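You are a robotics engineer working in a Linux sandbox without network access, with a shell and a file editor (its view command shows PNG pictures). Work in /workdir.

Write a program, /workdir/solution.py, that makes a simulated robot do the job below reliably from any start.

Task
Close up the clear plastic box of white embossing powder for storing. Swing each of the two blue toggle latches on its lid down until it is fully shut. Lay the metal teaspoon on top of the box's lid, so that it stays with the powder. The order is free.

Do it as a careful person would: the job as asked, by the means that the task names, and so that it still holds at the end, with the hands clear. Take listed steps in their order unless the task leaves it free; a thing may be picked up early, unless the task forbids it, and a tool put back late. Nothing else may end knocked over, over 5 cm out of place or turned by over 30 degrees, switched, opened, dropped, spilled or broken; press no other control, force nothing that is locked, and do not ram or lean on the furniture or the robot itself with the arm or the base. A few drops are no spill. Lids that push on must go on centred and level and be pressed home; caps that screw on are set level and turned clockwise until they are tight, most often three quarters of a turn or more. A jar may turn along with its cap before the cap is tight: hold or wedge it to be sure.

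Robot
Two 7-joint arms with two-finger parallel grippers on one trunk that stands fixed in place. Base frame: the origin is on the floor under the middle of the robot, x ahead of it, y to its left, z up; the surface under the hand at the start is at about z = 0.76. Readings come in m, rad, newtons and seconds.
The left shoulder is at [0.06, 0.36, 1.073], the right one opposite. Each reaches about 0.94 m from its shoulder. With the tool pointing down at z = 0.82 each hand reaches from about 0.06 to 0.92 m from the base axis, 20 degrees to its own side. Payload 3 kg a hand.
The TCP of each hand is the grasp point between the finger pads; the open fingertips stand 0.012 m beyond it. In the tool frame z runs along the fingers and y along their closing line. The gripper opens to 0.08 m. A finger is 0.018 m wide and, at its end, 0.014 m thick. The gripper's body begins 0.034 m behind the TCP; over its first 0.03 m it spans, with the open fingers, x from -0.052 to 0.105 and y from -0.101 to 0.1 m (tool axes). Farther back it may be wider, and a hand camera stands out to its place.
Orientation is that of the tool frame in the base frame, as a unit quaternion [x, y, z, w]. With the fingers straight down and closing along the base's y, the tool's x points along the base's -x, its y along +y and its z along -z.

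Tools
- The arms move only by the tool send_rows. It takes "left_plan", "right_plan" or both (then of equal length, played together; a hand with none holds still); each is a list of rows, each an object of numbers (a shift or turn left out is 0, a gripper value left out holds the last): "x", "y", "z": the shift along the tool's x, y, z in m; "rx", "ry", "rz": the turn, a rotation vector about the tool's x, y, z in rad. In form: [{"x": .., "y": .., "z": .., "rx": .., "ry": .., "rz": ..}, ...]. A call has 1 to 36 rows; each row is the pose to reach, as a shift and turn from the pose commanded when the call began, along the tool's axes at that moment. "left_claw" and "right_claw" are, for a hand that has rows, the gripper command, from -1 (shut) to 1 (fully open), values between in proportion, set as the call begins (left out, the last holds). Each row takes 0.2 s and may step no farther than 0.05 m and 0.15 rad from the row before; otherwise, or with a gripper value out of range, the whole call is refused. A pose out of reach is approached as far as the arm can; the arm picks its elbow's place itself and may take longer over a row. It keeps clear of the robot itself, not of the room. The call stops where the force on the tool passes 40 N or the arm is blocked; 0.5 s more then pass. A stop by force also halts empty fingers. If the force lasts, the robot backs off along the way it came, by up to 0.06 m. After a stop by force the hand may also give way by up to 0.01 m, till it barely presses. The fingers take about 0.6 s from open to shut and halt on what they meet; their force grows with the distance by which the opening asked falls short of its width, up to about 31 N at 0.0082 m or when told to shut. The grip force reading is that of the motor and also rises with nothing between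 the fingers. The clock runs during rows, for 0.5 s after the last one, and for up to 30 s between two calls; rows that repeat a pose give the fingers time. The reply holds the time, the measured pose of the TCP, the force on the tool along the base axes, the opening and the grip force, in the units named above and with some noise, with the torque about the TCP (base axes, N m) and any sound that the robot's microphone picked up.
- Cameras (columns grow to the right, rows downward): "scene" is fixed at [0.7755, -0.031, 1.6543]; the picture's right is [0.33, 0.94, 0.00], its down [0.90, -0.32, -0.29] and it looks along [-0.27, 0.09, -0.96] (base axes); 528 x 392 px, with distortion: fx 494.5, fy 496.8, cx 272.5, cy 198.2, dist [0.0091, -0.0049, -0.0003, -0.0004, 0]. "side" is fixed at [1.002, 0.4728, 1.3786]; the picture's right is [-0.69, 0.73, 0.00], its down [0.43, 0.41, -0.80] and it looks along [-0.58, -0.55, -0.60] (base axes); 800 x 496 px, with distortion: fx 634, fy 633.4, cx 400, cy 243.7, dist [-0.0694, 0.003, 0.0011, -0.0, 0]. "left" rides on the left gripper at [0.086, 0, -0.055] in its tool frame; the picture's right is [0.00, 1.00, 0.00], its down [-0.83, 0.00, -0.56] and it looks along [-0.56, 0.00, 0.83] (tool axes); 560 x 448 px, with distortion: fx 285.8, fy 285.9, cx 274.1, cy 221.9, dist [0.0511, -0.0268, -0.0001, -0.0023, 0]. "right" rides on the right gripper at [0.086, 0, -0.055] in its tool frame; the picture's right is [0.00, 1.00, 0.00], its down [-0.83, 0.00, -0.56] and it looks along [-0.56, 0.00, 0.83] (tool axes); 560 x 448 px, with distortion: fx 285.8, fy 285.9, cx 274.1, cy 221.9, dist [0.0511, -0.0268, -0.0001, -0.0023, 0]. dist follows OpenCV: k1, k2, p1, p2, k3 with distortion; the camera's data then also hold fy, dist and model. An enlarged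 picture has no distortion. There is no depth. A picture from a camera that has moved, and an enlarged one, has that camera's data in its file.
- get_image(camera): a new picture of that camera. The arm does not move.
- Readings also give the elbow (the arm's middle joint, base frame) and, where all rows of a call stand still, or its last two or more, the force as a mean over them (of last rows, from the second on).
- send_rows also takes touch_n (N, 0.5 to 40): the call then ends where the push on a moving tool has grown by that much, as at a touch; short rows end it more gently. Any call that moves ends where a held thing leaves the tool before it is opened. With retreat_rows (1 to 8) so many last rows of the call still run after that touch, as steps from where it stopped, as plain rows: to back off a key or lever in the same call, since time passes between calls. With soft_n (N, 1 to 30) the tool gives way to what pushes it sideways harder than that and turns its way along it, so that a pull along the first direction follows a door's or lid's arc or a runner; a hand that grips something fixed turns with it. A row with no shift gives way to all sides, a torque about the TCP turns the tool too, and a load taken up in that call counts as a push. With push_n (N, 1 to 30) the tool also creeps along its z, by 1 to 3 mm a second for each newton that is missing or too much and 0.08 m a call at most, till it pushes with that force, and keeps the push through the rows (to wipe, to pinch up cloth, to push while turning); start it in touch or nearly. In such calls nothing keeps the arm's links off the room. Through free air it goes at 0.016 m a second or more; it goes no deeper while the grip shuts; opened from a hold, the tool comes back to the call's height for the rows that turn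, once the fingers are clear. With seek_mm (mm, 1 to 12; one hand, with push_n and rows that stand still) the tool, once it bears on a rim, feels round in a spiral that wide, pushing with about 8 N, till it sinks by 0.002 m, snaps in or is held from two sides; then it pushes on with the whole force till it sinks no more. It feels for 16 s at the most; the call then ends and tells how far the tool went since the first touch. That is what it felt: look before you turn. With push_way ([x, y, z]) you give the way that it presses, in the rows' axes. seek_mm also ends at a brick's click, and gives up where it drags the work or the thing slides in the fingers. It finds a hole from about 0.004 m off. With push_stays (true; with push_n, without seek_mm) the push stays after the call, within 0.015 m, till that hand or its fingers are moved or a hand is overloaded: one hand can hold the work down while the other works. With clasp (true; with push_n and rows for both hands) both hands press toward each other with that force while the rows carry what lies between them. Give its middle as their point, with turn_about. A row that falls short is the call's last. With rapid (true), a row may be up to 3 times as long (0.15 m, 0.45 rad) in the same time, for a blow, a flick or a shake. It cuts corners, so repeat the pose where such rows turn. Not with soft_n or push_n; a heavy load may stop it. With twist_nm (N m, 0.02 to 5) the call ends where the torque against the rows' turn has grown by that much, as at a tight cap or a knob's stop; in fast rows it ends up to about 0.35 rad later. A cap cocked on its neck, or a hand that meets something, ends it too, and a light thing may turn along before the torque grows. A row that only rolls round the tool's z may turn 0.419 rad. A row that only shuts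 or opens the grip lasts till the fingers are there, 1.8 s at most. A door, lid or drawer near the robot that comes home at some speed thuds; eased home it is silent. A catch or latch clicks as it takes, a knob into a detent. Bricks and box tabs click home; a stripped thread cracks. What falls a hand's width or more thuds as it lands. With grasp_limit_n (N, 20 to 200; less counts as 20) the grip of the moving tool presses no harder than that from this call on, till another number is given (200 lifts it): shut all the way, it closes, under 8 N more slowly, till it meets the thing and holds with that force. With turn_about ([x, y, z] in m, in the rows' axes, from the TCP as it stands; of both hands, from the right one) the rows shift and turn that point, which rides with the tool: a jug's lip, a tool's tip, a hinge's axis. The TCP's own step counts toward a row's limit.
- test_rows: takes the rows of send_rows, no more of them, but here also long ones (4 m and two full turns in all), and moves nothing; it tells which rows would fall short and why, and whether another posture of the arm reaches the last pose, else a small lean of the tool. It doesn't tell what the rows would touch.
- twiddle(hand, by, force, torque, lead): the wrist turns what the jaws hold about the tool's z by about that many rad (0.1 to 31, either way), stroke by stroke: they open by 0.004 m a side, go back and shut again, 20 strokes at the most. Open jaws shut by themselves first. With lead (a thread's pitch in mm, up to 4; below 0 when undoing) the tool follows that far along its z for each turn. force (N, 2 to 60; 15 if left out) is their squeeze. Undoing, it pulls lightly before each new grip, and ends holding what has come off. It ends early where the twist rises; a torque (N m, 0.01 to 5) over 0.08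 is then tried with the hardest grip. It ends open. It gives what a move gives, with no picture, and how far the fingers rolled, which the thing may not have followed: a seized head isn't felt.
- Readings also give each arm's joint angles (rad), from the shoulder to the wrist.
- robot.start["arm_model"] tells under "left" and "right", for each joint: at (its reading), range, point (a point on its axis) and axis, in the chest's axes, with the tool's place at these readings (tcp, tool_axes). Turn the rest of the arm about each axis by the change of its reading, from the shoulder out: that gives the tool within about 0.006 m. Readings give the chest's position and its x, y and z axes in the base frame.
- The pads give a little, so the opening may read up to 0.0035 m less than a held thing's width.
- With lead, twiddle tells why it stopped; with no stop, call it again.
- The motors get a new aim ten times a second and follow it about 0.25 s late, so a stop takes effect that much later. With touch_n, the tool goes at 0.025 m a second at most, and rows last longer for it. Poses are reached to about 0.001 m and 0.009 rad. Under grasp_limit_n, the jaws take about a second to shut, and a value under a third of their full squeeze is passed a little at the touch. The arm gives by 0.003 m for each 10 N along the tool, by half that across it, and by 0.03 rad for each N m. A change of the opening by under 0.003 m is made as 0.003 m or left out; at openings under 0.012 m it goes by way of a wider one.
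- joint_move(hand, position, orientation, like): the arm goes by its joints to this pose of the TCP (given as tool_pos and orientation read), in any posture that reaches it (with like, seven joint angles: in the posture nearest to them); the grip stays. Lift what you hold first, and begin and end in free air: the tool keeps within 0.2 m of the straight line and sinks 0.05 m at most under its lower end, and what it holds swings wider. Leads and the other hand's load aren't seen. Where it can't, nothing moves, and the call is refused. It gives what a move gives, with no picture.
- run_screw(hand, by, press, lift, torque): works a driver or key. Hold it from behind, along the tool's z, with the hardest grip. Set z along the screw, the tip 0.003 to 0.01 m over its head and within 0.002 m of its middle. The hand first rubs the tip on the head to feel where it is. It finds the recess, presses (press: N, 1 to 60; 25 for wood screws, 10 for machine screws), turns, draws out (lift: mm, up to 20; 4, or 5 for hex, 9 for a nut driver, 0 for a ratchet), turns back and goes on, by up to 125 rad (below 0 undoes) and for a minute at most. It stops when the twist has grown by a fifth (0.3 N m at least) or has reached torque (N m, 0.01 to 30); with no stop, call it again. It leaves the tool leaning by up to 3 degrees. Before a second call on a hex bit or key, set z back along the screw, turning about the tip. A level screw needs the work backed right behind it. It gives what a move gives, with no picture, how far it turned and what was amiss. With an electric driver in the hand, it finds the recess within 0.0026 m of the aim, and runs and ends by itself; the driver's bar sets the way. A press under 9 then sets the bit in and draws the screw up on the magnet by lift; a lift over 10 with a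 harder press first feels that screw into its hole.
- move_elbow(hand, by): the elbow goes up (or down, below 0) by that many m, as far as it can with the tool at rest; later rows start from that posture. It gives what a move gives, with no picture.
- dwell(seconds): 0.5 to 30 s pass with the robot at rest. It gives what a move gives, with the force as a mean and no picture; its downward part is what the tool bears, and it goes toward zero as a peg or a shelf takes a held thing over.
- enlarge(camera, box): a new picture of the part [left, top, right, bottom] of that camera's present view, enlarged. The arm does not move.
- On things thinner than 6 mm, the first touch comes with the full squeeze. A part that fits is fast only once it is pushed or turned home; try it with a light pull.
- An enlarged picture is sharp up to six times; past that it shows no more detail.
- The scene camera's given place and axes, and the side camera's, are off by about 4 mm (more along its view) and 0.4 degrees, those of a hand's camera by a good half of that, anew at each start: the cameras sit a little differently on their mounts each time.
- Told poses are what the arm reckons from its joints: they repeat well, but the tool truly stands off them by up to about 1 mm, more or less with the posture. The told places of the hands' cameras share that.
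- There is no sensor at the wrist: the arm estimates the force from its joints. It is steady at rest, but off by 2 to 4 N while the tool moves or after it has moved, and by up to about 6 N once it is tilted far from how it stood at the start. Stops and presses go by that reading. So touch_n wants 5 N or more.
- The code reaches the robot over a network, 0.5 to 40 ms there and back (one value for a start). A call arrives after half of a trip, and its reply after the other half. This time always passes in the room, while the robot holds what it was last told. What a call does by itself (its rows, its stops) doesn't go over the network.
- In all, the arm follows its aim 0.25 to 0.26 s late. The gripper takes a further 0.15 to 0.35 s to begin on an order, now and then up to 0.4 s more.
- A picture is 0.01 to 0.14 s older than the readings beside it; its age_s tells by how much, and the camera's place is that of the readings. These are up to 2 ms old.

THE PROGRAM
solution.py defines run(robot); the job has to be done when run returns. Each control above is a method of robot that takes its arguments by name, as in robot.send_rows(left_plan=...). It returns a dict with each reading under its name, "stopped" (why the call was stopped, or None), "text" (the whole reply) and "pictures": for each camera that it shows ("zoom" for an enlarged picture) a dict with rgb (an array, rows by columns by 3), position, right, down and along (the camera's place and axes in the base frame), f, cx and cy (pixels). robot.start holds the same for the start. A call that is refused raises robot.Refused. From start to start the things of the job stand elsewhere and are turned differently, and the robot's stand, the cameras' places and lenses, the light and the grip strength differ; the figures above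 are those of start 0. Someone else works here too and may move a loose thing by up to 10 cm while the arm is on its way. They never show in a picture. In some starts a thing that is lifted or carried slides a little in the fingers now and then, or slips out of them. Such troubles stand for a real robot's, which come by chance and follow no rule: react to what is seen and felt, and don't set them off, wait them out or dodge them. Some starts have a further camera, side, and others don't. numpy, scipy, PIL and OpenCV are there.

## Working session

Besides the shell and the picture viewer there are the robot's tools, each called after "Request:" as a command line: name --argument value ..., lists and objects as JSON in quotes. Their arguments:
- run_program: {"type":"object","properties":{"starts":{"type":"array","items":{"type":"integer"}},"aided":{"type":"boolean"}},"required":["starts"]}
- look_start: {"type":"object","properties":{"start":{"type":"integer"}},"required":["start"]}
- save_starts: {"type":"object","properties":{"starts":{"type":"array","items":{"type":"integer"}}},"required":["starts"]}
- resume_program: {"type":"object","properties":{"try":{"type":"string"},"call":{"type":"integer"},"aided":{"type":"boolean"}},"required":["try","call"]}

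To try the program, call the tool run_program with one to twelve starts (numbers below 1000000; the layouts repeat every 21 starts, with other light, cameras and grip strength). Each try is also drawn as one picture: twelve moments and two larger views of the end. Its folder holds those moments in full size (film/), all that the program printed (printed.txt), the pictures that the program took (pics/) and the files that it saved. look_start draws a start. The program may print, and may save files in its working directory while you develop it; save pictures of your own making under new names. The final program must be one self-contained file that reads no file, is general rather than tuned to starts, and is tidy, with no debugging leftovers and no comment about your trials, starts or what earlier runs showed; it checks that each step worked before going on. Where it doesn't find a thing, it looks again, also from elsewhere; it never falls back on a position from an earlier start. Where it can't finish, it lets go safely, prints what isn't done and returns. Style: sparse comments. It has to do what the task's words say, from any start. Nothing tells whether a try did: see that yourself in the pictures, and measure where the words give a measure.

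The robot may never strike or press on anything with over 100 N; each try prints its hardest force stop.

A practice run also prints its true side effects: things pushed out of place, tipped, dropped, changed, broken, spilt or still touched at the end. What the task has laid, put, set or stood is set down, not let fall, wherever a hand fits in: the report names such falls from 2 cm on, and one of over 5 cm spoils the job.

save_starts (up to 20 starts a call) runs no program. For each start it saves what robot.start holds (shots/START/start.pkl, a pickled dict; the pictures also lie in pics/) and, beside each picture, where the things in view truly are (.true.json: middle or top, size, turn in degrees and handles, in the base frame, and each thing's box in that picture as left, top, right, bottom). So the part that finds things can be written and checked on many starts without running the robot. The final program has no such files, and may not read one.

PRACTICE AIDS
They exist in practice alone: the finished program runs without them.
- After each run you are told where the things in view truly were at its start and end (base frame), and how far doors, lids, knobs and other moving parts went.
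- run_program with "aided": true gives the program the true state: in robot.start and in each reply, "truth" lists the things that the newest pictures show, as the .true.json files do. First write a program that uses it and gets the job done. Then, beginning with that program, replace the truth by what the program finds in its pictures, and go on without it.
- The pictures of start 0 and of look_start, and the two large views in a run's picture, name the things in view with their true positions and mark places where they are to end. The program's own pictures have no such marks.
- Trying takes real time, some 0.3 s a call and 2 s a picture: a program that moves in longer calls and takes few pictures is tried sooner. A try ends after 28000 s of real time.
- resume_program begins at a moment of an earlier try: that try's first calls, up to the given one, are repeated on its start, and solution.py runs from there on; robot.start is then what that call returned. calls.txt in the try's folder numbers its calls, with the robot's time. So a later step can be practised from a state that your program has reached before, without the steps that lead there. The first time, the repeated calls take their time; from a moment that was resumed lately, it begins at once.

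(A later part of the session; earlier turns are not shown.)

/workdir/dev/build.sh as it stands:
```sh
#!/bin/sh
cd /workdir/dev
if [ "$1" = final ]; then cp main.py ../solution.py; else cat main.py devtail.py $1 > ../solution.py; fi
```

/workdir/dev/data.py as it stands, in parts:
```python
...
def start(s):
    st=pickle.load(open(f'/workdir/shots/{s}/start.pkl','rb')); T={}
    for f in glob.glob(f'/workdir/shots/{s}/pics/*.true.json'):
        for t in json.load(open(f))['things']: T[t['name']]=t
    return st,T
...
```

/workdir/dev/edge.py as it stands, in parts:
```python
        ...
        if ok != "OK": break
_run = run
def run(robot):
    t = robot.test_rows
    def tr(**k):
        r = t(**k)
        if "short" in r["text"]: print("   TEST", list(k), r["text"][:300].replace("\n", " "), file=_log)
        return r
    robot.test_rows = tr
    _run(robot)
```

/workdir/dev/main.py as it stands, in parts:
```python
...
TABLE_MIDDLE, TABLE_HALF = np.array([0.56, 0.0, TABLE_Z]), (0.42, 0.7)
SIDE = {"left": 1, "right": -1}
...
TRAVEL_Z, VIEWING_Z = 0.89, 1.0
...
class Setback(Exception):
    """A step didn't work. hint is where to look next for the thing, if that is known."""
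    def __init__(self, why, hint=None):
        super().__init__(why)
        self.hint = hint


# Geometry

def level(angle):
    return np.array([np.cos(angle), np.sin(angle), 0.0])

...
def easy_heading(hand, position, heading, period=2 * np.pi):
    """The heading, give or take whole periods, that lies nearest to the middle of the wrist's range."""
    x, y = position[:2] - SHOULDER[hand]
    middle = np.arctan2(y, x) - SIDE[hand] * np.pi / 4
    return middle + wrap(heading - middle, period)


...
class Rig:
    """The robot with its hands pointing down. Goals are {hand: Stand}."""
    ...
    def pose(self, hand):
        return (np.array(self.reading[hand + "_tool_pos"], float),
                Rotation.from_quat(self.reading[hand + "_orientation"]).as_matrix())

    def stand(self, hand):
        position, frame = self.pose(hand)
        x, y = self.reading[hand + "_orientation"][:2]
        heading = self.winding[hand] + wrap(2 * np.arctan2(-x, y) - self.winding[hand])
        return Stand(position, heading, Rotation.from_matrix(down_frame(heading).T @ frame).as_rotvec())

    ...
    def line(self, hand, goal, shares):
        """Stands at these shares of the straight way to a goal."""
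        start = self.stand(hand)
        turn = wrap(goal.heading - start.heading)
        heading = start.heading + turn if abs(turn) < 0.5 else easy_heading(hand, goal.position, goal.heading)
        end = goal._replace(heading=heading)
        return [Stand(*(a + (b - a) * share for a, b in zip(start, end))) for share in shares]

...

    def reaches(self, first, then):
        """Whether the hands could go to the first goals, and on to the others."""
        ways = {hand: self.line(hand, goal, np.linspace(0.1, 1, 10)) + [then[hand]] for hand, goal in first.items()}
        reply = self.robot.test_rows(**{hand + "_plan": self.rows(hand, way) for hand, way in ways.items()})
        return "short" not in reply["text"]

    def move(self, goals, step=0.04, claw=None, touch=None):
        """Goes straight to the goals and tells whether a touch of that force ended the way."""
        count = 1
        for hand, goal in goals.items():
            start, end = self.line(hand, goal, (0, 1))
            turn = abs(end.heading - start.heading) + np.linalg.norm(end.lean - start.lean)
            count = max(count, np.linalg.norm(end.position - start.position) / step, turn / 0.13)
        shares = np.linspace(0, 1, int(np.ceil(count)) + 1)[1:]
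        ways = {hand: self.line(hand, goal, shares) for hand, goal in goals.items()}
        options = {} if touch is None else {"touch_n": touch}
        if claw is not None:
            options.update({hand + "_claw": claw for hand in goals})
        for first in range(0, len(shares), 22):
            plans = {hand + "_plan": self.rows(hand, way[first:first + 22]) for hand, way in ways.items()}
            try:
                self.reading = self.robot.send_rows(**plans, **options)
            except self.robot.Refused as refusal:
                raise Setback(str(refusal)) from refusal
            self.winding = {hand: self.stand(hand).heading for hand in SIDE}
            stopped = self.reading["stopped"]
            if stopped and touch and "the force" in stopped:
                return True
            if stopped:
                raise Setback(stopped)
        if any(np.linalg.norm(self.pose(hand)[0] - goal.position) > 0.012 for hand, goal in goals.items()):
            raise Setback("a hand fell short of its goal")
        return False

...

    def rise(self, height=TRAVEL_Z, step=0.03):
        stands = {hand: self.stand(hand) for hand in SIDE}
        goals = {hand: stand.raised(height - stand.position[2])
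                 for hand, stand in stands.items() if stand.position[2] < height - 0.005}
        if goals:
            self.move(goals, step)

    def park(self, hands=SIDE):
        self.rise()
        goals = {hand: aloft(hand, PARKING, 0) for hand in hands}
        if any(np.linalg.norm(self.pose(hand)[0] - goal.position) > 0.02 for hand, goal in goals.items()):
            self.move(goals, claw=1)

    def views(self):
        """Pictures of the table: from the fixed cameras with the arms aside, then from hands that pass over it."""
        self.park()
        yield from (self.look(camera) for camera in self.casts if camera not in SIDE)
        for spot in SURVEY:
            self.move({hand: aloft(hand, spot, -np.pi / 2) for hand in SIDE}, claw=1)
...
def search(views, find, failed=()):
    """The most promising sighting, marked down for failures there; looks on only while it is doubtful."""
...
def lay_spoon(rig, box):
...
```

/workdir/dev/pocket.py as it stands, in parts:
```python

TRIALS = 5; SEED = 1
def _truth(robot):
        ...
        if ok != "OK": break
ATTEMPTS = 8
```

View /workdir/dev/v.png

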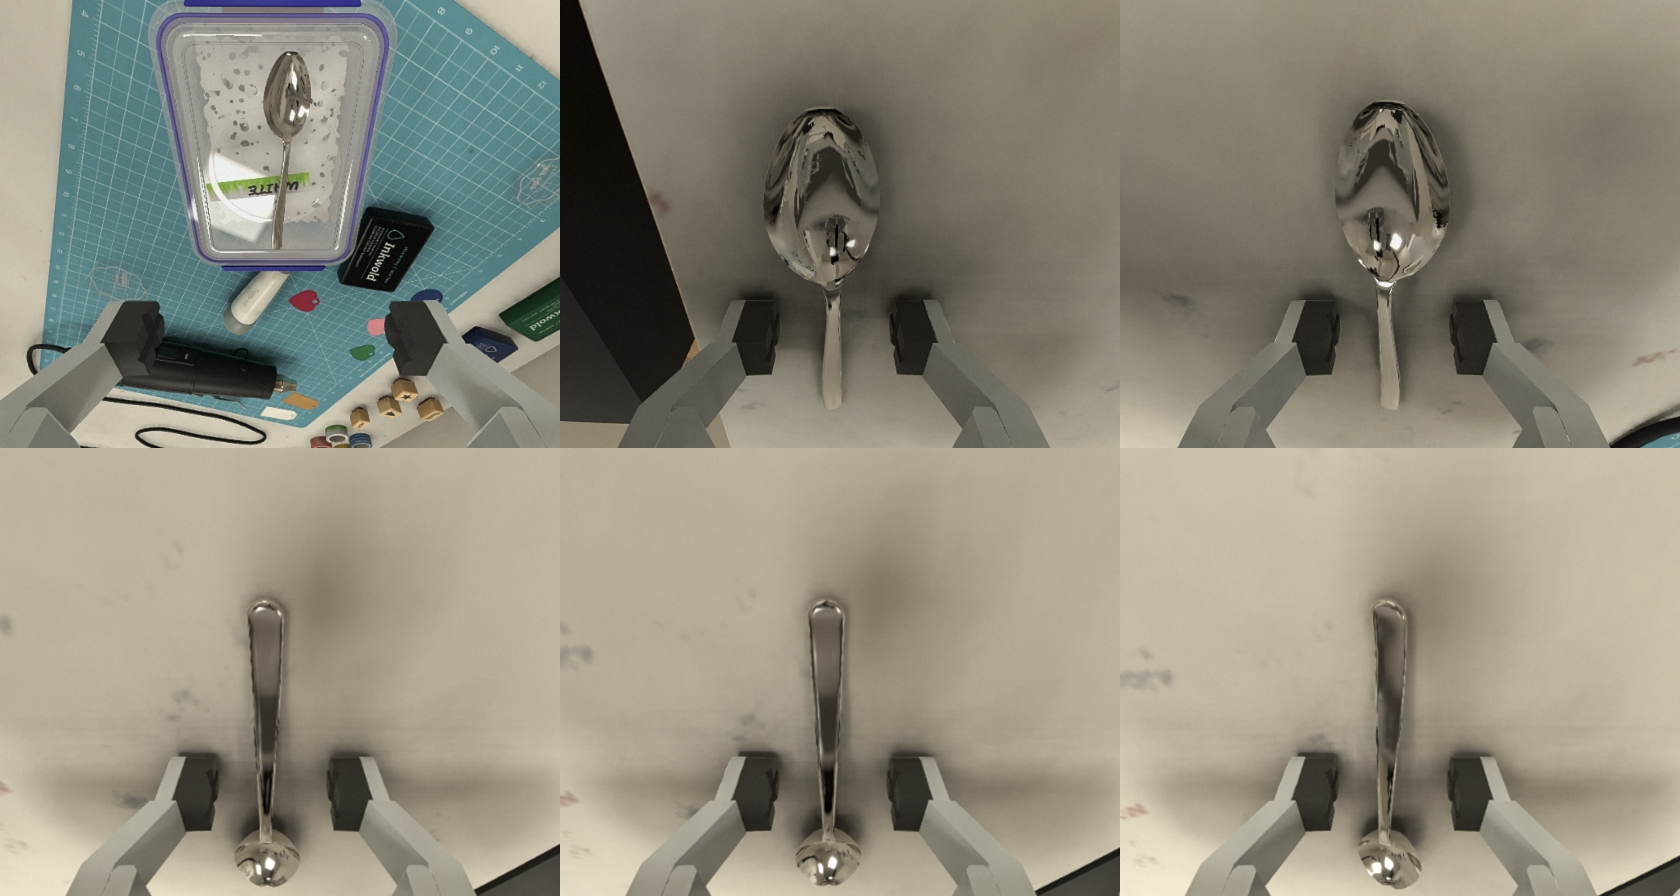

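```bash
cd /workdir/dev; python - <<'EOF'
s=open('main.py').read()
def rep(a,b):
    global s
    assert s.count(a)==1,a
    s=s.replace(a,b)
rep('''        self.hint = hint

''','''        self.hint = hint


class FellShort(Setback):
    """An arm could not get to its goal."""

''')
rep('''    def reaches(self, first, then):
        """Whether the hands could go to the first goals, and on to the others."""
        ways = {hand: self.line(hand, goal, np.linspace(0.1, 1, 10)) + [then[hand]] for hand, goal in first.items()}
''','''    def reaches(self, first, then):
        """Whether the hands could go to the first goals, on to the others, and back."""
        ways = {hand: self.line(hand, goal, np.linspace(0.1, 1, 10)) for hand, goal in first.items()}
        ways = {hand: [*way, then[hand], way[-1]] for hand, way in ways.items()}
''')
rep('''raise Setback("a hand fell short of its goal")''','''raise FellShort("a hand fell short of its goal")''')
rep('''    def rise(self, height=TRAVEL_Z, step=0.03):
        stands''','''    def rise(self, height=TRAVEL_Z, step=0.03):
        """Draws low hands back to that height, slanting toward the table's middle if they can't go straight."""
        stands''')
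rep('''        if goals:
            self.move(goals, step)

''','''        if not goals:
            return
        try:
            self.move(goals, step)
        except FellShort:
            middle = np.array([*TABLE_MIDDLE[:2], height])
            self.move({hand: goal._replace(position=0.7 * goal.position + 0.3 * middle)
                       for hand, goal in goals.items()}, step)

''')
open('main.py','w').write(s)
s=open('pocket.py').read()
s=s.replace("ATTEMPTS = 8\n","ATTEMPTS = 12\n").replace("SEED = 1","SEED = 2")
s+='''
_run = run
def run(robot):
    t = robot.test_rows
    def tr(**k):
        r = t(**k)
        if "short" in r["text"]: print("   TEST", list(k), r["text"][:200].replace("\\n", " "), file=_log)
        return r
    robot.test_rows = tr
    _run(robot)
'''
open('pocket.py','w').write(s)
EOF
cat > d4.py <<'EOF'

def run(robot):
    rig = Rig.__new__(Rig); rig.robot = robot; rig.reading = robot.start
    rig.winding = {h: easy_heading(h, rig.pose(h)[0], 0.0) for h in SIDE}
    rig.winding["right"] = np.radians(141)
    rig.park()
    for h in SIDE: print(h, rig.stand(h), rig.reading[h + "_joint angles"], rig.reading[h + "_elbow"])
EOF
./build.sh d4.py
```

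```text
(no output)
```

Request:
resume_program --try "036_start8" --call 320

```text
start 8: the program ran to its end; ended at 446 s after 3 calls; force stops 0; side effects: none; picture: runs/038_start8/film.png
truly, at the start (base frame, m): right powder box latch middle [0.724, -0.119, 0.821], turned to 100.0 degrees (shut 0.0, open 100.0); left powder box latch middle [0.637, 0.053, 0.821], turned to 100.0 degrees (shut 0.0, open 100.0); teaspoon middle [0.302, 0.07, 0.767], turned -65.0 degrees; powder box lid middle [0.681, -0.033, 0.815], turned -63.0 degrees; large clear stamp middle [0.595, -0.255, 0.769], turned -82.0 degrees; heat tool switch middle [0.678, -0.327, 0.792], turned to -0.0 degrees (shut 0.0, open -22.0); heat tool middle [0.712, -0.35, 0.792], turned 10.0 degrees; powder tray middle [0.665, 0.22, 0.77], turned -4.0 degrees; anti-static powder brush middle [0.742, -0.181, 0.778], turned 13.0 degrees; scrap paper middle [0.675, 0.37, 0.76], its own corners [[0.598, 0.418, 0.76], [0.604, 0.314, 0.76], [0.752, 0.321, 0.76], [0.746, 0.426, 0.76]], 100% lying open; piece of twine middle [0.541, 0.468, 0.761]; craft mat middle [0.75, -0.2, 0.761], turned -90.0 degrees; wire stand middle [0.777, -0.339, 0.773], turned to -0.0 degrees (shut 0.0, open 62.0); brush cap middle [0.748, -0.127, 0.774], turned 13.0 degrees; cross-lock tweezers middle [0.757, -0.441, 0.77], turned -6.0 degrees; tweezer arm middle [0.739, -0.447, 0.768], turned to -0.0 degrees (shut 0.0, open 4.0)
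truly, at the end (base frame, m): right powder box latch middle [0.73, -0.11, 0.811], turned to -0.0 degrees (shut 0.0, open 100.0); left powder box latch middle [0.646, 0.055, 0.811], turned to -0.0 degrees (shut 0.0, open 100.0); teaspoon middle [0.302, 0.37, 0.767], turned 143.0 degrees; powder box lid middle [0.688, -0.027, 0.815], turned -63.0 degrees; piece of twine middle [0.541, 0.468, 0.761]; dust cloth middle [0.665, 0.545, 0.761], its own corners [[0.592, 0.63, 0.761], [0.579, 0.473, 0.764], [0.735, 0.459, 0.764], [0.749, 0.617, 0.762]], 100% lying open; heat tool switch middle [0.678, -0.327, 0.792], turned to -0.0 degrees (shut 0.0, open -22.0); scrap paper middle [0.675, 0.37, 0.76], its own corners [[0.598, 0.418, 0.76], [0.604, 0.314, 0.76], [0.752, 0.321, 0.76], [0.746, 0.426, 0.76]], 100% lying open; heat tool middle [0.712, -0.35, 0.792], turned 10.0 degrees; tweezer arm middle [0.739, -0.447, 0.768], turned to -0.0 degrees (shut 0.0, open 4.0); large clear stamp middle [0.595, -0.255, 0.769], turned -82.0 degrees; cross-lock tweezers middle [0.757, -0.441, 0.77], turned -6.0 degrees; heat tool cord middle [0.768, -0.604, 0.768]; gift box lid middle [0.81, 0.56, 0.794], turned -82.0 degrees; wire stand middle [0.777, -0.339, 0.773], turned to -0.0 degrees (shut 0.0, open 62.0); powder tray middle [0.665, 0.22, 0.77], turned -4.0 degrees
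truly, parts that move: right powder box latch turns from 0 (shut) to 100 (open) degrees: 100 at the start, -0 to 100 on the way, -0 at the end; left powder box latch turns from 0 (shut) to 100 (open) degrees: 100 at the start, -0 to 100 on the way, -0 at the end; heat tool switch turns from 0 (shut) to -22 (open) degrees: -0 at the start, -0 to -0 on the way, -0 at the end; wire stand turns from 0 (shut) to 62 (open) degrees: -0 at the start, -0 to -0 on the way, -0 at the end; tweezer arm turns from 0 (shut) to 4 (open) degrees: -0 at the start, -0 to -0 on the way, -0 at the end
left Stand(position=array([0.5   , 0.4801, 1.0003]), heading=np.float64(0.001999999333333724), lean=array([ 0.004,  0.004, -0.   ])) [-0.96, -0.229, 0.688, 2.463, 0.192, 0.869, -0.41] [0.0981, 0.322, 1.395]
right Stand(position=array([ 0.5005, -0.4793,  1.0011]), heading=np.float64(0.0), lean=array([ 0.002,  0.   , -0.   ])) [-1.485, -0.48, 1.187, 2.44, 0.545, 0.967, -0.674] [0.1259, -0.235, 1.3681]
```

```bash
cd /workdir/dev; ./build.sh pocket.py
```

```text
(no output)
```

Request:
run_program --starts '[21,27,29]' --aided true

```text
start 21: the program ran to its end; ended at 430 s after 316 calls; force stops 0; side effects: none; picture: runs/039_start21/film.png
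truly, at the start (base frame, m): right powder box latch middle [0.724, -0.019, 0.821], turned to 100.0 degrees (shut 0.0, open 100.0); left powder box latch middle [0.637, 0.154, 0.821], turned to 100.0 degrees (shut 0.0, open 100.0); teaspoon middle [0.351, -0.077, 0.767], turned 159.0 degrees; powder box lid middle [0.681, 0.067, 0.815], turned -63.0 degrees; large clear stamp middle [0.595, -0.155, 0.769], turned -82.0 degrees; heat tool switch middle [0.678, -0.227, 0.792], turned to -0.0 degrees (shut 0.0, open -22.0); heat tool middle [0.712, -0.25, 0.792], turned 10.0 degrees; powder tray middle [0.665, 0.32, 0.77], turned -4.0 degrees; anti-static powder brush middle [0.742, -0.081, 0.778], turned 13.0 degrees; embossing powder box middle [0.681, 0.067, 0.789], turned -63.0 degrees; cross-lock tweezers middle [0.757, -0.34, 0.77], turned -6.0 degrees; wire stand middle [0.777, -0.239, 0.773], turned to -0.0 degrees (shut 0.0, open 62.0); tweezer arm middle [0.739, -0.347, 0.768], turned to -0.0 degrees (shut 0.0, open 4.0); craft mat middle [0.75, -0.1, 0.761], turned -90.0 degrees; scrap paper middle [0.675, 0.47, 0.76], its own corners [[0.598, 0.519, 0.76], [0.604, 0.414, 0.76], [0.752, 0.421, 0.76], [0.746, 0.526, 0.76]], 100% lying open; brush cap middle [0.748, -0.027, 0.774], turned 13.0 degrees
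truly, at the end (base frame, m): right powder box latch middle [0.722, -0.017, 0.811], turned to -0.0 degrees (shut 0.0, open 100.0); left powder box latch middle [0.639, 0.149, 0.811], turned to -0.0 degrees (shut 0.0, open 100.0); teaspoon middle [0.681, 0.066, 0.826], turned 114.0 degrees; powder box lid middle [0.68, 0.066, 0.815], turned -64.0 degrees; piece of twine middle [0.54, 0.568, 0.761]; scrap paper middle [0.675, 0.47, 0.76], its own corners [[0.598, 0.519, 0.76], [0.604, 0.414, 0.76], [0.752, 0.421, 0.76], [0.746, 0.526, 0.76]], 100% lying open; gel pen middle [0.604, -0.674, 0.764], turned -92.0 degrees; powder tray middle [0.665, 0.32, 0.77], turned -4.0 degrees; heat tool cord middle [0.768, -0.504, 0.768]; tweezer arm middle [0.739, -0.347, 0.768], turned to -0.0 degrees (shut 0.0, open 4.0); cross-lock tweezers middle [0.757, -0.34, 0.77], turned -6.0 degrees; heat tool middle [0.712, -0.25, 0.792], turned 10.0 degrees; heat tool switch middle [0.678, -0.227, 0.792], turned to -0.0 degrees (shut 0.0, open -22.0); gel pen middle [0.708, -0.689, 0.764], turned -83.0 degrees; card strip middle [0.55, -0.8, 0.76], turned -87.0 degrees; large clear stamp middle [0.595, -0.155, 0.769], turned -82.0 degrees
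truly, parts that move: right powder box latch turns from 0 (shut) to 100 (open) degrees: 100 at the start, -0 to 100 on the way, -0 at the end; left powder box latch turns from 0 (shut) to 100 (open) degrees: 100 at the start, -0 to 100 on the way, -0 at the end; heat tool switch turns from 0 (shut) to -22 (open) degrees: -0 at the start, -0 to -0 on the way, -0 at the end; wire stand turns from 0 (shut) to 62 (open) degrees: -0 at the start, -0 to -0 on the way, -0 at the end; tweezer arm turns from 0 (shut) to 4 (open) degrees: -0 at the start, -0 to -0 on the way, -0 at the end
put [0.3   0.448 0.767] yaw 136 left 0.25
Setback: the spoon slipped out.
Setback: the spoon slipped out.
Setback: the spoon is not where it was.
Setback: the spoon slipped out.
  -> OK 86s [0.681 0.065 0.826] yaw 118 [0.09 0.35 1.4 ] [ 0.08 -0.37  1.4 ]
put [0.314 0.313 0.767] yaw 171 left 0.25
Setback: the spoon slipped out.
  -> OK 52s [0.683 0.078 0.826] yaw 114 [0.09 0.35 1.4 ] [ 0.08 -0.37  1.4 ]
put [0.262 0.442 0.767] yaw 80 left 0.25
Setback: the spoon slipped out.
Setback: the spoon is not where it was.
  -> OK 54s [0.679 0.066 0.826] yaw 118 [0.21 0.1  1.2 ] [ 0.08 -0.37  1.4 ]
harness: stopped in row 16 (left hand): the held thing left the tool; the commanded pose is now the measured one
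put [0.42  0.245 0.767] yaw 156 left 0.25
Setback: the fingers did not get down beside the spoon.
Setback: the spoon is not where it was.
  -> OK 48s [0.681 0.066 0.826] yaw 114 [0.21 0.1  1.19] [ 0.08 -0.37  1.4 ]
skip [ 0.304 -0.419  0.76 ]

start 27: the program ran to its end; ended at 543 s after 380 calls; force stops 0; side effects: none; picture: runs/039_start27/film.png
truly, at the start (base frame, m): right powder box latch middle [0.724, -0.069, 0.821], turned to 100.0 degrees (shut 0.0, open 100.0); left powder box latch middle [0.637, 0.103, 0.821], turned to 100.0 degrees (shut 0.0, open 100.0); teaspoon middle [0.261, -0.23, 0.767], turned 104.0 degrees; powder box lid middle [0.681, 0.017, 0.815], turned -63.0 degrees; large clear stamp middle [0.595, -0.205, 0.769], turned -82.0 degrees; powder tray middle [0.665, 0.27, 0.77], turned -4.0 degrees; heat tool switch middle [0.678, -0.277, 0.792], turned to -0.0 degrees (shut 0.0, open -22.0); heat tool middle [0.712, -0.3, 0.792], turned 10.0 degrees; anti-static powder brush middle [0.742, -0.131, 0.778], turned 13.0 degrees; scrap paper middle [0.675, 0.42, 0.76], its own corners [[0.598, 0.468, 0.76], [0.604, 0.364, 0.76], [0.752, 0.371, 0.76], [0.746, 0.476, 0.76]], 100% lying open; craft mat middle [0.75, -0.15, 0.761], turned -90.0 degrees; wire stand middle [0.777, -0.289, 0.773], turned to -0.0 degrees (shut 0.0, open 62.0); piece of twine middle [0.541, 0.518, 0.761]; brush cap middle [0.748, -0.077, 0.774], turned 13.0 degrees; embossing powder box middle [0.681, 0.017, 0.789], turned -63.0 degrees; cross-lock tweezers middle [0.757, -0.391, 0.77], turned -6.0 degrees
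truly, at the end (base frame, m): right powder box latch middle [0.723, -0.066, 0.811], turned to -0.0 degrees (shut 0.0, open 100.0); left powder box latch middle [0.64, 0.099, 0.811], turned to -0.0 degrees (shut 0.0, open 100.0); teaspoon middle [0.679, 0.027, 0.826], turned 115.0 degrees; powder box lid middle [0.681, 0.016, 0.815], turned -63.0 degrees; piece of twine middle [0.541, 0.518, 0.761]; scrap paper middle [0.675, 0.42, 0.76], its own corners [[0.598, 0.468, 0.76], [0.604, 0.364, 0.76], [0.752, 0.371, 0.76], [0.746, 0.476, 0.76]], 100% lying open; dust cloth middle [0.665, 0.595, 0.761], its own corners [[0.592, 0.68, 0.761], [0.579, 0.523, 0.764], [0.735, 0.509, 0.764], [0.749, 0.667, 0.762]], 100% lying open; heat tool switch middle [0.678, -0.277, 0.792], turned to -0.0 degrees (shut 0.0, open -22.0); heat tool middle [0.712, -0.3, 0.792], turned 10.0 degrees; tweezer arm middle [0.739, -0.397, 0.768], turned to -0.0 degrees (shut 0.0, open 4.0); cross-lock tweezers middle [0.757, -0.391, 0.77], turned -6.0 degrees; powder tray middle [0.665, 0.27, 0.77], turned -4.0 degrees; gel pen middle [0.603, -0.725, 0.764], turned -92.0 degrees; heat tool cord middle [0.768, -0.554, 0.768]; large clear stamp middle [0.595, -0.205, 0.769], turned -82.0 degrees; wire stand middle [0.777, -0.289, 0.773], turned to -0.0 degrees (shut 0.0, open 62.0)
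truly, parts that move: right powder box latch turns from 0 (shut) to 100 (open) degrees: 100 at the start, 0 to 100 on the way, -0 at the end; left powder box latch turns from 0 (shut) to 100 (open) degrees: 100 at the start, -0 to 100 on the way, -0 at the end; heat tool switch turns from 0 (shut) to -22 (open) degrees: -0 at the start, -0 to -0 on the way, -0 at the end; wire stand turns from 0 (shut) to 62 (open) degrees: -0 at the start, -0 to -0 on the way, -0 at the end; tweezer arm turns from 0 (shut) to 4 (open) degrees: -0 at the start, -0 to -0 on the way, -0 at the end
Setback: the spoon is not where it was.
Setback: the spoon is not where it was.
harness: stopped in row 2 (left hand): the held thing left the tool; the commanded pose is now the measured one
put [ 0.692 -0.012  0.826] yaw 122 left 0.25
  -> OK 33s [0.679 0.023 0.826] yaw 115 [0.08 0.37 1.4 ] [ 0.08 -0.37  1.4 ]
put [0.296 0.436 0.767] yaw -139 left 0.25
  -> OK 36s [0.683 0.013 0.826] yaw 116 [0.08 0.36 1.4 ] [ 0.08 -0.37  1.4 ]
put [ 0.301 -0.339  0.767] yaw -38 right 0.25
Setback: the spoon slipped out.
  -> OK 54s [0.685 0.01  0.826] yaw -62 [0.09 0.34 1.4 ] [ 0.08 -0.38  1.4 ]
put [ 0.298 -0.404  0.767] yaw 130 right 0.25
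Setback: the spoon slipped out.
Setback: the spoon slipped out.
Setback: the spoon is not where it was.
Setback: the spoon slipped out.
Setback: the spoon slipped out.
Setback: the spoon is not where it was.
  -> OK 134s [0.68  0.022 0.826] yaw 117 [0.09 0.35 1.4 ] [ 0.18 -0.12  1.26]
harness: stopped in row 21 (right hand): the held thing left the tool; the commanded pose is now the measured one
put [ 0.382 -0.334  0.767] yaw -19 right 0.25
Setback: the spoon slipped out.
Setback: the spoon is not where it was.
  -> OK 54s [0.679 0.027 0.826] yaw 115 [0.09 0.35 1.4 ] [ 0.19 -0.11  1.24]

start 29: the program ran to its end; ended at 487 s after 316 calls; force stops 0; side effects: none; picture: runs/039_start29/film.png
truly, at the start (base frame, m): right powder box latch middle [0.724, -0.119, 0.821], turned to 100.0 degrees (shut 0.0, open 100.0); left powder box latch middle [0.637, 0.053, 0.821], turned to 100.0 degrees (shut 0.0, open 100.0); teaspoon middle [0.302, 0.07, 0.767], turned -65.0 degrees; powder box lid middle [0.681, -0.033, 0.815], turned -63.0 degrees; powder tray middle [0.665, 0.22, 0.77], turned -4.0 degrees; scrap paper middle [0.675, 0.37, 0.76], its own corners [[0.598, 0.418, 0.76], [0.604, 0.314, 0.76], [0.752, 0.321, 0.76], [0.746, 0.426, 0.76]], 100% lying open; large clear stamp middle [0.595, -0.255, 0.769], turned -82.0 degrees; card front middle [0.85, 0.22, 0.76], turned -86.0 degrees; heat tool switch middle [0.678, -0.327, 0.792], turned to -0.0 degrees (shut 0.0, open -22.0); embossing powder box middle [0.681, -0.033, 0.789], turned -63.0 degrees; piece of twine middle [0.541, 0.468, 0.761]; anti-static powder brush middle [0.742, -0.181, 0.778], turned 13.0 degrees; heat tool middle [0.712, -0.35, 0.792], turned 10.0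 degrees; brush cap middle [0.748, -0.127, 0.774], turned 13.0 degrees; craft mat middle [0.75, -0.2, 0.761], turned -90.0 degrees; stamp scrubber middle [0.88, 0.42, 0.767], turned -94.0 degrees
truly, at the end (base frame, m): right powder box latch middle [0.723, -0.116, 0.811], turned to -0.0 degrees (shut 0.0, open 100.0); left powder box latch middle [0.64, 0.05, 0.811], turned to -0.0 degrees (shut 0.0, open 100.0); teaspoon middle [0.685, -0.04, 0.826], turned -64.0 degrees; powder box lid middle [0.681, -0.033, 0.815], turned -64.0 degrees; piece of twine middle [0.541, 0.468, 0.761]; dust cloth middle [0.665, 0.545, 0.761], its own corners [[0.592, 0.63, 0.761], [0.579, 0.473, 0.764], [0.735, 0.459, 0.764], [0.749, 0.617, 0.762]], 100% lying open; heat tool switch middle [0.678, -0.327, 0.792], turned to -0.0 degrees (shut 0.0, open -22.0); scrap paper middle [0.675, 0.37, 0.76], its own corners [[0.598, 0.418, 0.76], [0.604, 0.314, 0.76], [0.752, 0.321, 0.76], [0.746, 0.426, 0.76]], 100% lying open; heat tool middle [0.712, -0.35, 0.792], turned 10.0 degrees; tweezer arm middle [0.739, -0.447, 0.768], turned to -0.0 degrees (shut 0.0, open 4.0); large clear stamp middle [0.595, -0.255, 0.769], turned -82.0 degrees; cross-lock tweezers middle [0.757, -0.441, 0.77], turned -6.0 degrees; heat tool cord middle [0.768, -0.604, 0.768]; gift box lid middle [0.81, 0.56, 0.794], turned -82.0 degrees; wire stand middle [0.777, -0.339, 0.773], turned to -0.0 degrees (shut 0.0, open 62.0); powder tray middle [0.665, 0.22, 0.77], turned -4.0 degrees
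truly, parts that move: right powder box latch turns from 0 (shut) to 100 (open) degrees: 100 at the start, -0 to 100 on the way, -0 at the end; left powder box latch turns from 0 (shut) to 100 (open) degrees: 100 at the start, -0 to 100 on the way, -0 at the end; heat tool switch turns from 0 (shut) to -22 (open) degrees: -0 at the start, -0 to -0 on the way, -0 at the end; wire stand turns from 0 (shut) to 62 (open) degrees: -0 at the start, -0 to -0 on the way, -0 at the end; tweezer arm turns from 0 (shut) to 4 (open) degrees: -0 at the start, -0 to -0 on the way, -0 at the end
put [0.312 0.359 0.767] yaw 21 left 0.25
Setback: the spoon is not where it was.
Setback: the spoon is not where it was.
  -> OK 70s [ 0.686 -0.04   0.826] yaw -64 [0.08 0.37 1.4 ] [ 0.08 -0.37  1.4 ]
put [0.303 0.388 0.767] yaw -24 right 0.0
  -> OK 43s [ 0.68  -0.031  0.826] yaw -63 [0.08 0.37 1.4 ] [ 0.08 -0.37  1.4 ]
put [0.301 0.464 0.767] yaw 19 left 0.25
  -> OK 42s [ 0.685 -0.037  0.826] yaw -64 [0.21 0.1  1.19] [ 0.08 -0.37  1.4 ]
put [ 0.305 -0.354  0.767] yaw -175 right 0.25
  -> OK 40s [ 0.687 -0.041  0.826] yaw -64 [0.08 0.37 1.4 ] [ 0.08 -0.37  1.4 ]
harness: a hand fell short of its goal
put [ 0.28  -0.403  0.767] yaw -92 right 0.25
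Setback: a hand fell short of its goal.
  -> OK 56s [ 0.685 -0.04   0.826] yaw -64 [0.09 0.36 1.4 ] [ 0.07 -0.43  1.39]
```

```bash
cd /workdir/dev; cat > d5.py <<'EOF'

def run(robot):
    print(robot.start["left_joint angles"], robot.start["left_elbow"], robot.start["left_tool_pos"], robot.start["clock"])
    for by in (0.25, 0.1):
        r = robot.move_elbow(hand="left", by=by)
        print(r["left_joint angles"], r["left_elbow"], r["left_tool_pos"], r["clock"], r["stopped"], r["text"][:160].replace("\n", " | "), sorted(r)[:30])
EOF
./build.sh d5.py; tail -2 ../runs/039_start21/calls.txt
```

```text
315 429.6 s test_rows
316 429.6 s test_rows
```

Request:
resume_program --try "039_start21" --call 310

```text
start 21: the program ran to its end; ended at 433 s after 2 calls; force stops 0; side effects: none; picture: runs/040_start21/film.png
truly, at the start (base frame, m): right powder box latch middle [0.724, -0.019, 0.821], turned to 100.0 degrees (shut 0.0, open 100.0); left powder box latch middle [0.637, 0.154, 0.821], turned to 100.0 degrees (shut 0.0, open 100.0); teaspoon middle [0.351, -0.077, 0.767], turned 159.0 degrees; powder box lid middle [0.681, 0.067, 0.815], turned -63.0 degrees; large clear stamp middle [0.595, -0.155, 0.769], turned -82.0 degrees; heat tool switch middle [0.678, -0.227, 0.792], turned to -0.0 degrees (shut 0.0, open -22.0); heat tool middle [0.712, -0.25, 0.792], turned 10.0 degrees; powder tray middle [0.665, 0.32, 0.77], turned -4.0 degrees; anti-static powder brush middle [0.742, -0.081, 0.778], turned 13.0 degrees; embossing powder box middle [0.681, 0.067, 0.789], turned -63.0 degrees; cross-lock tweezers middle [0.757, -0.34, 0.77], turned -6.0 degrees; wire stand middle [0.777, -0.239, 0.773], turned to -0.0 degrees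 (shut 0.0, open 62.0); tweezer arm middle [0.739, -0.347, 0.768], turned to -0.0 degrees (shut 0.0, open 4.0); craft mat middle [0.75, -0.1, 0.761], turned -90.0 degrees; scrap paper middle [0.675, 0.47, 0.76], its own corners [[0.598, 0.519, 0.76], [0.604, 0.414, 0.76], [0.752, 0.421, 0.76], [0.746, 0.526, 0.76]], 100% lying open; brush cap middle [0.748, -0.027, 0.774], turned 13.0 degrees
truly, at the end (base frame, m): right powder box latch middle [0.722, -0.017, 0.811], turned to -0.0 degrees (shut 0.0, open 100.0); left powder box latch middle [0.639, 0.149, 0.811], turned to -0.0 degrees (shut 0.0, open 100.0); teaspoon middle [0.681, 0.066, 0.826], turned 114.0 degrees; powder box lid middle [0.68, 0.066, 0.815], turned -64.0 degrees; piece of twine middle [0.54, 0.568, 0.761]; scrap paper middle [0.675, 0.47, 0.76], its own corners [[0.598, 0.519, 0.76], [0.604, 0.414, 0.76], [0.752, 0.421, 0.76], [0.746, 0.526, 0.76]], 100% lying open; gel pen middle [0.604, -0.674, 0.764], turned -92.0 degrees; powder tray middle [0.665, 0.32, 0.77], turned -4.0 degrees; dust cloth middle [0.665, 0.645, 0.761], its own corners [[0.592, 0.73, 0.761], [0.579, 0.573, 0.764], [0.735, 0.56, 0.764], [0.749, 0.717, 0.762]], 100% lying open; heat tool cord middle [0.768, -0.504, 0.768]; tweezer arm middle [0.739, -0.347, 0.768], turned to -0.0 degrees (shut 0.0, open 4.0); cross-lock tweezers middle [0.757, -0.34, 0.77], turned -6.0 degrees; heat tool middle [0.712, -0.25, 0.792], turned 10.0 degrees; heat tool switch middle [0.678, -0.227, 0.792], turned to -0.0 degrees (shut 0.0, open -22.0); gel pen middle [0.708, -0.689, 0.764], turned -83.0 degrees; card strip middle [0.55, -0.8, 0.76], turned -87.0 degrees
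truly, parts that move: right powder box latch turns from 0 (shut) to 100 (open) degrees: 100 at the start, -0 to 100 on the way, -0 at the end; left powder box latch turns from 0 (shut) to 100 (open) degrees: 100 at the start, -0 to 100 on the way, -0 at the end; heat tool switch turns from 0 (shut) to -22 (open) degrees: -0 at the start, -0 to -0 on the way, -0 at the end; wire stand turns from 0 (shut) to 62 (open) degrees: -0 at the start, -0 to -0 on the way, -0 at the end; tweezer arm turns from 0 (shut) to 4 (open) degrees: -0 at the start, -0 to -0 on the way, -0 at the end
[-1.822, -1.264, 1.295, 2.372, 1.164, 1.527, -1.086] [0.21, 0.0951, 1.1899] [0.4981, 0.4796, 1.0024] 429.5
[-1.012, -0.253, 0.74, 2.473, 0.216, 0.864, -0.426] [0.097, 0.3139, 1.3941] [0.4985, 0.4797, 1.0014] 431.8 None clock: 431.8 | left_tool_pos: [0.4985, 0.4797, 1.0014] | left_orientation: [-0.001, 1.0, 0.004, 0.002] | left_ft_force: [-2.4, -1.4, -2.3] | left_ft_torque: [0.19, -0.3 ['chest axes', 'chest position', 'clock', 'left hand out of reach, approached as far as the arm can', 'left_elbow', 'left_ft_force', 'left_ft_torque', 'left_grasp_force', 'left_grip_width', 'left_joint angles', 'left_orientation', 'left_tool_pos', 'pictures', 'right_elbow', 'right_ft_force', 'right_ft_torque', 'right_grasp_force', 'right_grip_width', 'right_joint angles', 'right_orientation', 'right_tool_pos', 'stopped', 'text']
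[-1.012, -0.253, 0.742, 2.471, 0.218, 0.864, -0.428] [0.0958, 0.313, 1.3941] [0.4987, 0.4793, 1.0018] 432.6 None clock: 432.6 | left_tool_pos: [0.4987, 0.4793, 1.0018] | left_orientation: [-0.001, 1.0, 0.004, 0.002] | left_ft_force: [-2.1, -1.9, -2.6] | left_ft_torque: [0.23, -0.3 ['chest axes', 'chest position', 'clock', 'left hand out of reach, approached as far as the arm can', 'left_elbow', 'left_ft_force', 'left_ft_torque', 'left_grasp_force', 'left_grip_width', 'left_joint angles', 'left_orientation', 'left_tool_pos', 'pictures', 'right_elbow', 'right_ft_force', 'right_ft_torque', 'right_grasp_force', 'right_grip_width', 'right_joint angles', 'right_orientation', 'right_tool_pos', 'stopped', 'text']
```

```bash
cd /workdir/dev; python - <<'EOF'
s=open('main.py').read()
def rep(a,b):
    global s
    assert s.count(a)==1,a
    s=s.replace(a,b)
rep('''    def park(self, hands=SIDE):
        self.rise()
''','''    def park(self, hands=SIDE):
        """Takes the hands aside, with the elbows up and out of the way."""
        self.rise()
''')
rep('''            self.move(goals, claw=1)

    def views''','''            self.move(goals, claw=1)
        for hand in hands:
            if self.reading[hand + "_elbow"][2] < self.reading["chest position"][2] + 0.25:
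                with suppress(self.robot.Refused):
                    self.reading = self.robot.move_elbow(hand=hand, by=0.25)

    def views''')
open('main.py','w').write(s)
EOF
./build.sh final; diff main_v5.py main.py; awk 'length>120' main.py; python -m pyflakes main.py 2>/dev/null
```

```text
3c3
< from itertools import cycle
---
> from itertools import cycle, product
19a20
> LEAN_FROM_ROBOT = np.array([0.0, 0.25, 0.0])
46a48,51
> class FellShort(Setback):
>     """An arm could not get to its goal."""
> 
> 
425,426c430,432
<         """Whether the hands could go to the first goals, and on to the others."""
<         ways = {hand: self.line(hand, goal, np.linspace(0.1, 1, 10)) + [then[hand]] for hand, goal in first.items()}
---
>         """Whether the hands could go to the first goals, on to the others, and back."""
>         ways = {hand: self.line(hand, goal, np.linspace(0.1, 1, 10)) for hand, goal in first.items()}
>         ways = {hand: [*way, then[hand], way[-1]] for hand, way in ways.items()}
455c461
<             raise Setback("a hand fell short of its goal")
---
>             raise FellShort("a hand fell short of its goal")
464a471
>         """Draws low hands back to that height, slanting toward the table's middle if they can't go straight."""
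468c475,477
<         if goals:
---
>         if not goals:
>             return
>         try:
469a479,482
>         except FellShort:
>             middle = np.array([*TABLE_MIDDLE[:2], height])
>             self.move({hand: goal._replace(position=0.7 * goal.position + 0.3 * middle)
>                        for hand, goal in goals.items()}, step)
471a485
>         """Takes the hands aside, with the elbows up and out of the way."""
475a490,493
>         for hand in hands:
>             if self.reading[hand + "_elbow"][2] < self.reading["chest position"][2] + 0.25:
>                 with suppress(self.robot.Refused):
>                     self.reading = self.robot.move_elbow(hand=hand, by=0.25)
620a639,642
> def can_take(rig, grip, spoon):
>     return rig.reaches(grip.over(spoon, 0.12), grip.over(grasp_spot(spoon), -0.006))
> 
> 
624,625c646,647
<     lean = lean_from(box, grasp_spot(spoon))
<     for hand in sorted(SIDE, key=lambda hand: abs(np.linalg.norm(spoon.middle[:2] - SHOULDER[hand]) - 0.5)):
---
>     hands = sorted(SIDE, key=lambda hand: abs(np.linalg.norm(spoon.middle[:2] - SHOULDER[hand]) - 0.5))
>     for lean, hand in product((lean_from(box, grasp_spot(spoon)), LEAN_FROM_ROBOT), hands):
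630c652
<             if rig.reaches(grip.over(spoon, 0.12), grip.over(spoon, 0)):
---
>             if can_take(rig, grip, spoon):
677c699,702
<     return confirm("spoon", sightings, guess, 0.03)
---
>     spoon = confirm("spoon", sightings, guess, 0.03)
>     if not can_take(rig, grip, spoon):
>         raise Setback("the spoon needs another grip", spoon)
>     return spoon
```

Request:
run_program --starts '[153]'

```text
start 153: the program ran to its end; ended at 60 s after 40 calls; force stops 0; side effects: none; picture: runs/041_start153/film.png
truly, at the start (base frame, m): right powder box latch middle [0.724, -0.069, 0.821], turned to 100.0 degrees (shut 0.0, open 100.0); left powder box latch middle [0.637, 0.103, 0.821], turned to 100.0 degrees (shut 0.0, open 100.0); teaspoon middle [0.261, -0.23, 0.767], turned 104.0 degrees; powder box lid middle [0.681, 0.017, 0.815], turned -63.0 degrees; large clear stamp middle [0.595, -0.205, 0.769], turned -82.0 degrees; heat tool switch middle [0.678, -0.277, 0.792], turned to -0.0 degrees (shut 0.0, open -22.0); heat tool middle [0.712, -0.3, 0.792], turned 10.0 degrees; powder tray middle [0.665, 0.27, 0.77], turned -4.0 degrees; embossing powder box middle [0.681, 0.017, 0.789], turned -63.0 degrees; anti-static powder brush middle [0.742, -0.131, 0.778], turned 13.0 degrees; cross-lock tweezers middle [0.757, -0.391, 0.77], turned -6.0 degrees; wire stand middle [0.777, -0.289, 0.773], turned to -0.0 degrees (shut 0.0, open 62.0); tweezer arm middle [0.739, -0.397, 0.768], turned to -0.0 degrees (shut 0.0, open 4.0); craft mat middle [0.75, -0.15, 0.761], turned -90.0 degrees; brush cap middle [0.748, -0.077, 0.774], turned 13.0 degrees; scrap paper middle [0.675, 0.42, 0.76], its own corners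 [[0.598, 0.468, 0.76], [0.604, 0.364, 0.76], [0.752, 0.371, 0.76], [0.746, 0.476, 0.76]], 100% lying open
truly, at the end (base frame, m): right powder box latch middle [0.722, -0.065, 0.811], turned to -0.0 degrees (shut 0.0, open 100.0); left powder box latch middle [0.639, 0.1, 0.811], turned to -0.0 degrees (shut 0.0, open 100.0); teaspoon middle [0.68, 0.016, 0.826], turned 116.0 degrees; powder box lid middle [0.68, 0.017, 0.815], turned -63.0 degrees; piece of twine middle [0.541, 0.518, 0.761]; scrap paper middle [0.675, 0.42, 0.76], its own corners [[0.598, 0.468, 0.76], [0.604, 0.364, 0.76], [0.752, 0.371, 0.76], [0.746, 0.476, 0.76]], 100% lying open; dust cloth middle [0.665, 0.595, 0.761], its own corners [[0.592, 0.68, 0.761], [0.579, 0.523, 0.764], [0.735, 0.509, 0.764], [0.749, 0.667, 0.762]], 100% lying open; heat tool switch middle [0.678, -0.277, 0.792], turned to -0.0 degrees (shut 0.0, open -22.0); heat tool middle [0.712, -0.3, 0.792], turned 10.0 degrees; tweezer arm middle [0.739, -0.397, 0.768], turned to -0.0 degrees (shut 0.0, open 4.0); cross-lock tweezers middle [0.757, -0.391, 0.77], turned -6.0 degrees; powder tray middle [0.665, 0.27, 0.77], turned -4.0 degrees; gel pen middle [0.603, -0.725, 0.764], turned -92.0 degrees; heat tool cord middle [0.768, -0.554, 0.768]; large clear stamp middle [0.595, -0.205, 0.769], turned -82.0 degrees; wire stand middle [0.777, -0.289, 0.773], turned to -0.0 degrees (shut 0.0, open 62.0)
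truly, parts that move: right powder box latch turns from 0 (shut) to 100 (open) degrees: 100 at the start, -0 to 100 on the way, -0 at the end; left powder box latch turns from 0 (shut) to 100 (open) degrees: 100 at the start, -0 to 100 on the way, -0 at the end; heat tool switch turns from 0 (shut) to -22 (open) degrees: -0 at the start, -0 to -0 on the way, -0 at the end; wire stand turns from 0 (shut) to 62 (open) degrees: -0 at the start, -0 to -0 on the way, -0 at the end; tweezer arm turns from 0 (shut) to 4 (open) degrees: -0 at the start, -0 to -0 on the way, -0 at the end
Done: both latches are shut and the spoon lies on the lid.
```

```bash
cd /workdir/dev; cat > d6.py <<'EOF'

def run(robot):
    r = robot.send_rows(left_plan=[{}] * 4, right_plan=[{}] * 4, left_claw=1, right_claw=1)
    pics = {c: robot.get_image(camera=c)["pictures"][c] for c in ("scene", "side", "left", "right")}
    robot.start = dict(r, pictures=pics)
    rig = Rig(robot)
    box = search(rig.views(), find_boxes); box = box._replace(middle=np.array([*box.middle[:2], 0.8185]))
    lay_spoon(rig, box); rig.park(); print("laid", rig.reading["left_elbow"], rig.reading["right_elbow"])
EOF
./build.sh d6.py
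```

```text
(no output)
```

Request:
resume_program --try "033_start153" --call 30

```text
start 153: the program ran to its end; ended at 130 s after 56 calls; force stops 0; side effects: none; picture: runs/042_start153/film.png
truly, at the start (base frame, m): right powder box latch middle [0.724, -0.069, 0.821], turned to 100.0 degrees (shut 0.0, open 100.0); left powder box latch middle [0.637, 0.103, 0.821], turned to 100.0 degrees (shut 0.0, open 100.0); teaspoon middle [0.261, -0.23, 0.767], turned 104.0 degrees; powder box lid middle [0.681, 0.017, 0.815], turned -63.0 degrees; large clear stamp middle [0.595, -0.205, 0.769], turned -82.0 degrees; heat tool switch middle [0.678, -0.277, 0.792], turned to -0.0 degrees (shut 0.0, open -22.0); heat tool middle [0.712, -0.3, 0.792], turned 10.0 degrees; powder tray middle [0.665, 0.27, 0.77], turned -4.0 degrees; embossing powder box middle [0.681, 0.017, 0.789], turned -63.0 degrees; anti-static powder brush middle [0.742, -0.131, 0.778], turned 13.0 degrees; cross-lock tweezers middle [0.757, -0.391, 0.77], turned -6.0 degrees; wire stand middle [0.777, -0.289, 0.773], turned to -0.0 degrees (shut 0.0, open 62.0); tweezer arm middle [0.739, -0.397, 0.768], turned to -0.0 degrees (shut 0.0, open 4.0); craft mat middle [0.75, -0.15, 0.761], turned -90.0 degrees; brush cap middle [0.748, -0.077, 0.774], turned 13.0 degrees; scrap paper middle [0.675, 0.42, 0.76], its own corners [[0.598, 0.468, 0.76], [0.604, 0.364, 0.76], [0.752, 0.371, 0.76], [0.746, 0.476, 0.76]], 100% lying open
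truly, at the end (base frame, m): right powder box latch middle [0.722, -0.066, 0.811], turned to -0.0 degrees (shut 0.0, open 100.0); left powder box latch middle [0.639, 0.1, 0.811], turned to -0.0 degrees (shut 0.0, open 100.0); teaspoon middle [0.68, 0.016, 0.826], turned 115.0 degrees; powder box lid middle [0.681, 0.017, 0.815], turned -64.0 degrees; piece of twine middle [0.541, 0.518, 0.761]; scrap paper middle [0.675, 0.42, 0.76], its own corners [[0.598, 0.468, 0.76], [0.604, 0.364, 0.76], [0.752, 0.371, 0.76], [0.746, 0.476, 0.76]], 100% lying open; dust cloth middle [0.665, 0.595, 0.761], its own corners [[0.592, 0.68, 0.761], [0.579, 0.523, 0.764], [0.735, 0.509, 0.764], [0.749, 0.667, 0.762]], 100% lying open; heat tool switch middle [0.678, -0.277, 0.792], turned to -0.0 degrees (shut 0.0, open -22.0); heat tool middle [0.712, -0.3, 0.792], turned 10.0 degrees; tweezer arm middle [0.739, -0.397, 0.768], turned to -0.0 degrees (shut 0.0, open 4.0); cross-lock tweezers middle [0.757, -0.391, 0.77], turned -6.0 degrees; powder tray middle [0.665, 0.27, 0.77], turned -4.0 degrees; gel pen middle [0.603, -0.725, 0.764], turned -92.0 degrees; heat tool cord middle [0.768, -0.554, 0.768]; large clear stamp middle [0.595, -0.205, 0.769], turned -82.0 degrees; wire stand middle [0.777, -0.289, 0.773], turned to -0.0 degrees (shut 0.0, open 62.0)
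truly, parts that move: right powder box latch turns from 0 (shut) to 100 (open) degrees: 100 at the start, -0 to 100 on the way, -0 at the end; left powder box latch turns from 0 (shut) to 100 (open) degrees: 100 at the start, -0 to 100 on the way, -0 at the end; heat tool switch turns from 0 (shut) to -22 (open) degrees: -0 at the start, -0 to -0 on the way, -0 at the end; wire stand turns from 0 (shut) to 62 (open) degrees: -0 at the start, -0 to -0 on the way, -0 at the end; tweezer arm turns from 0 (shut) to 4 (open) degrees: -0 at the start, -0 to -0 on the way, -0 at the end
Setback: the spoon needs another grip.
laid [0.0839, 0.363, 1.3989] [0.0819, -0.373, 1.399]
```

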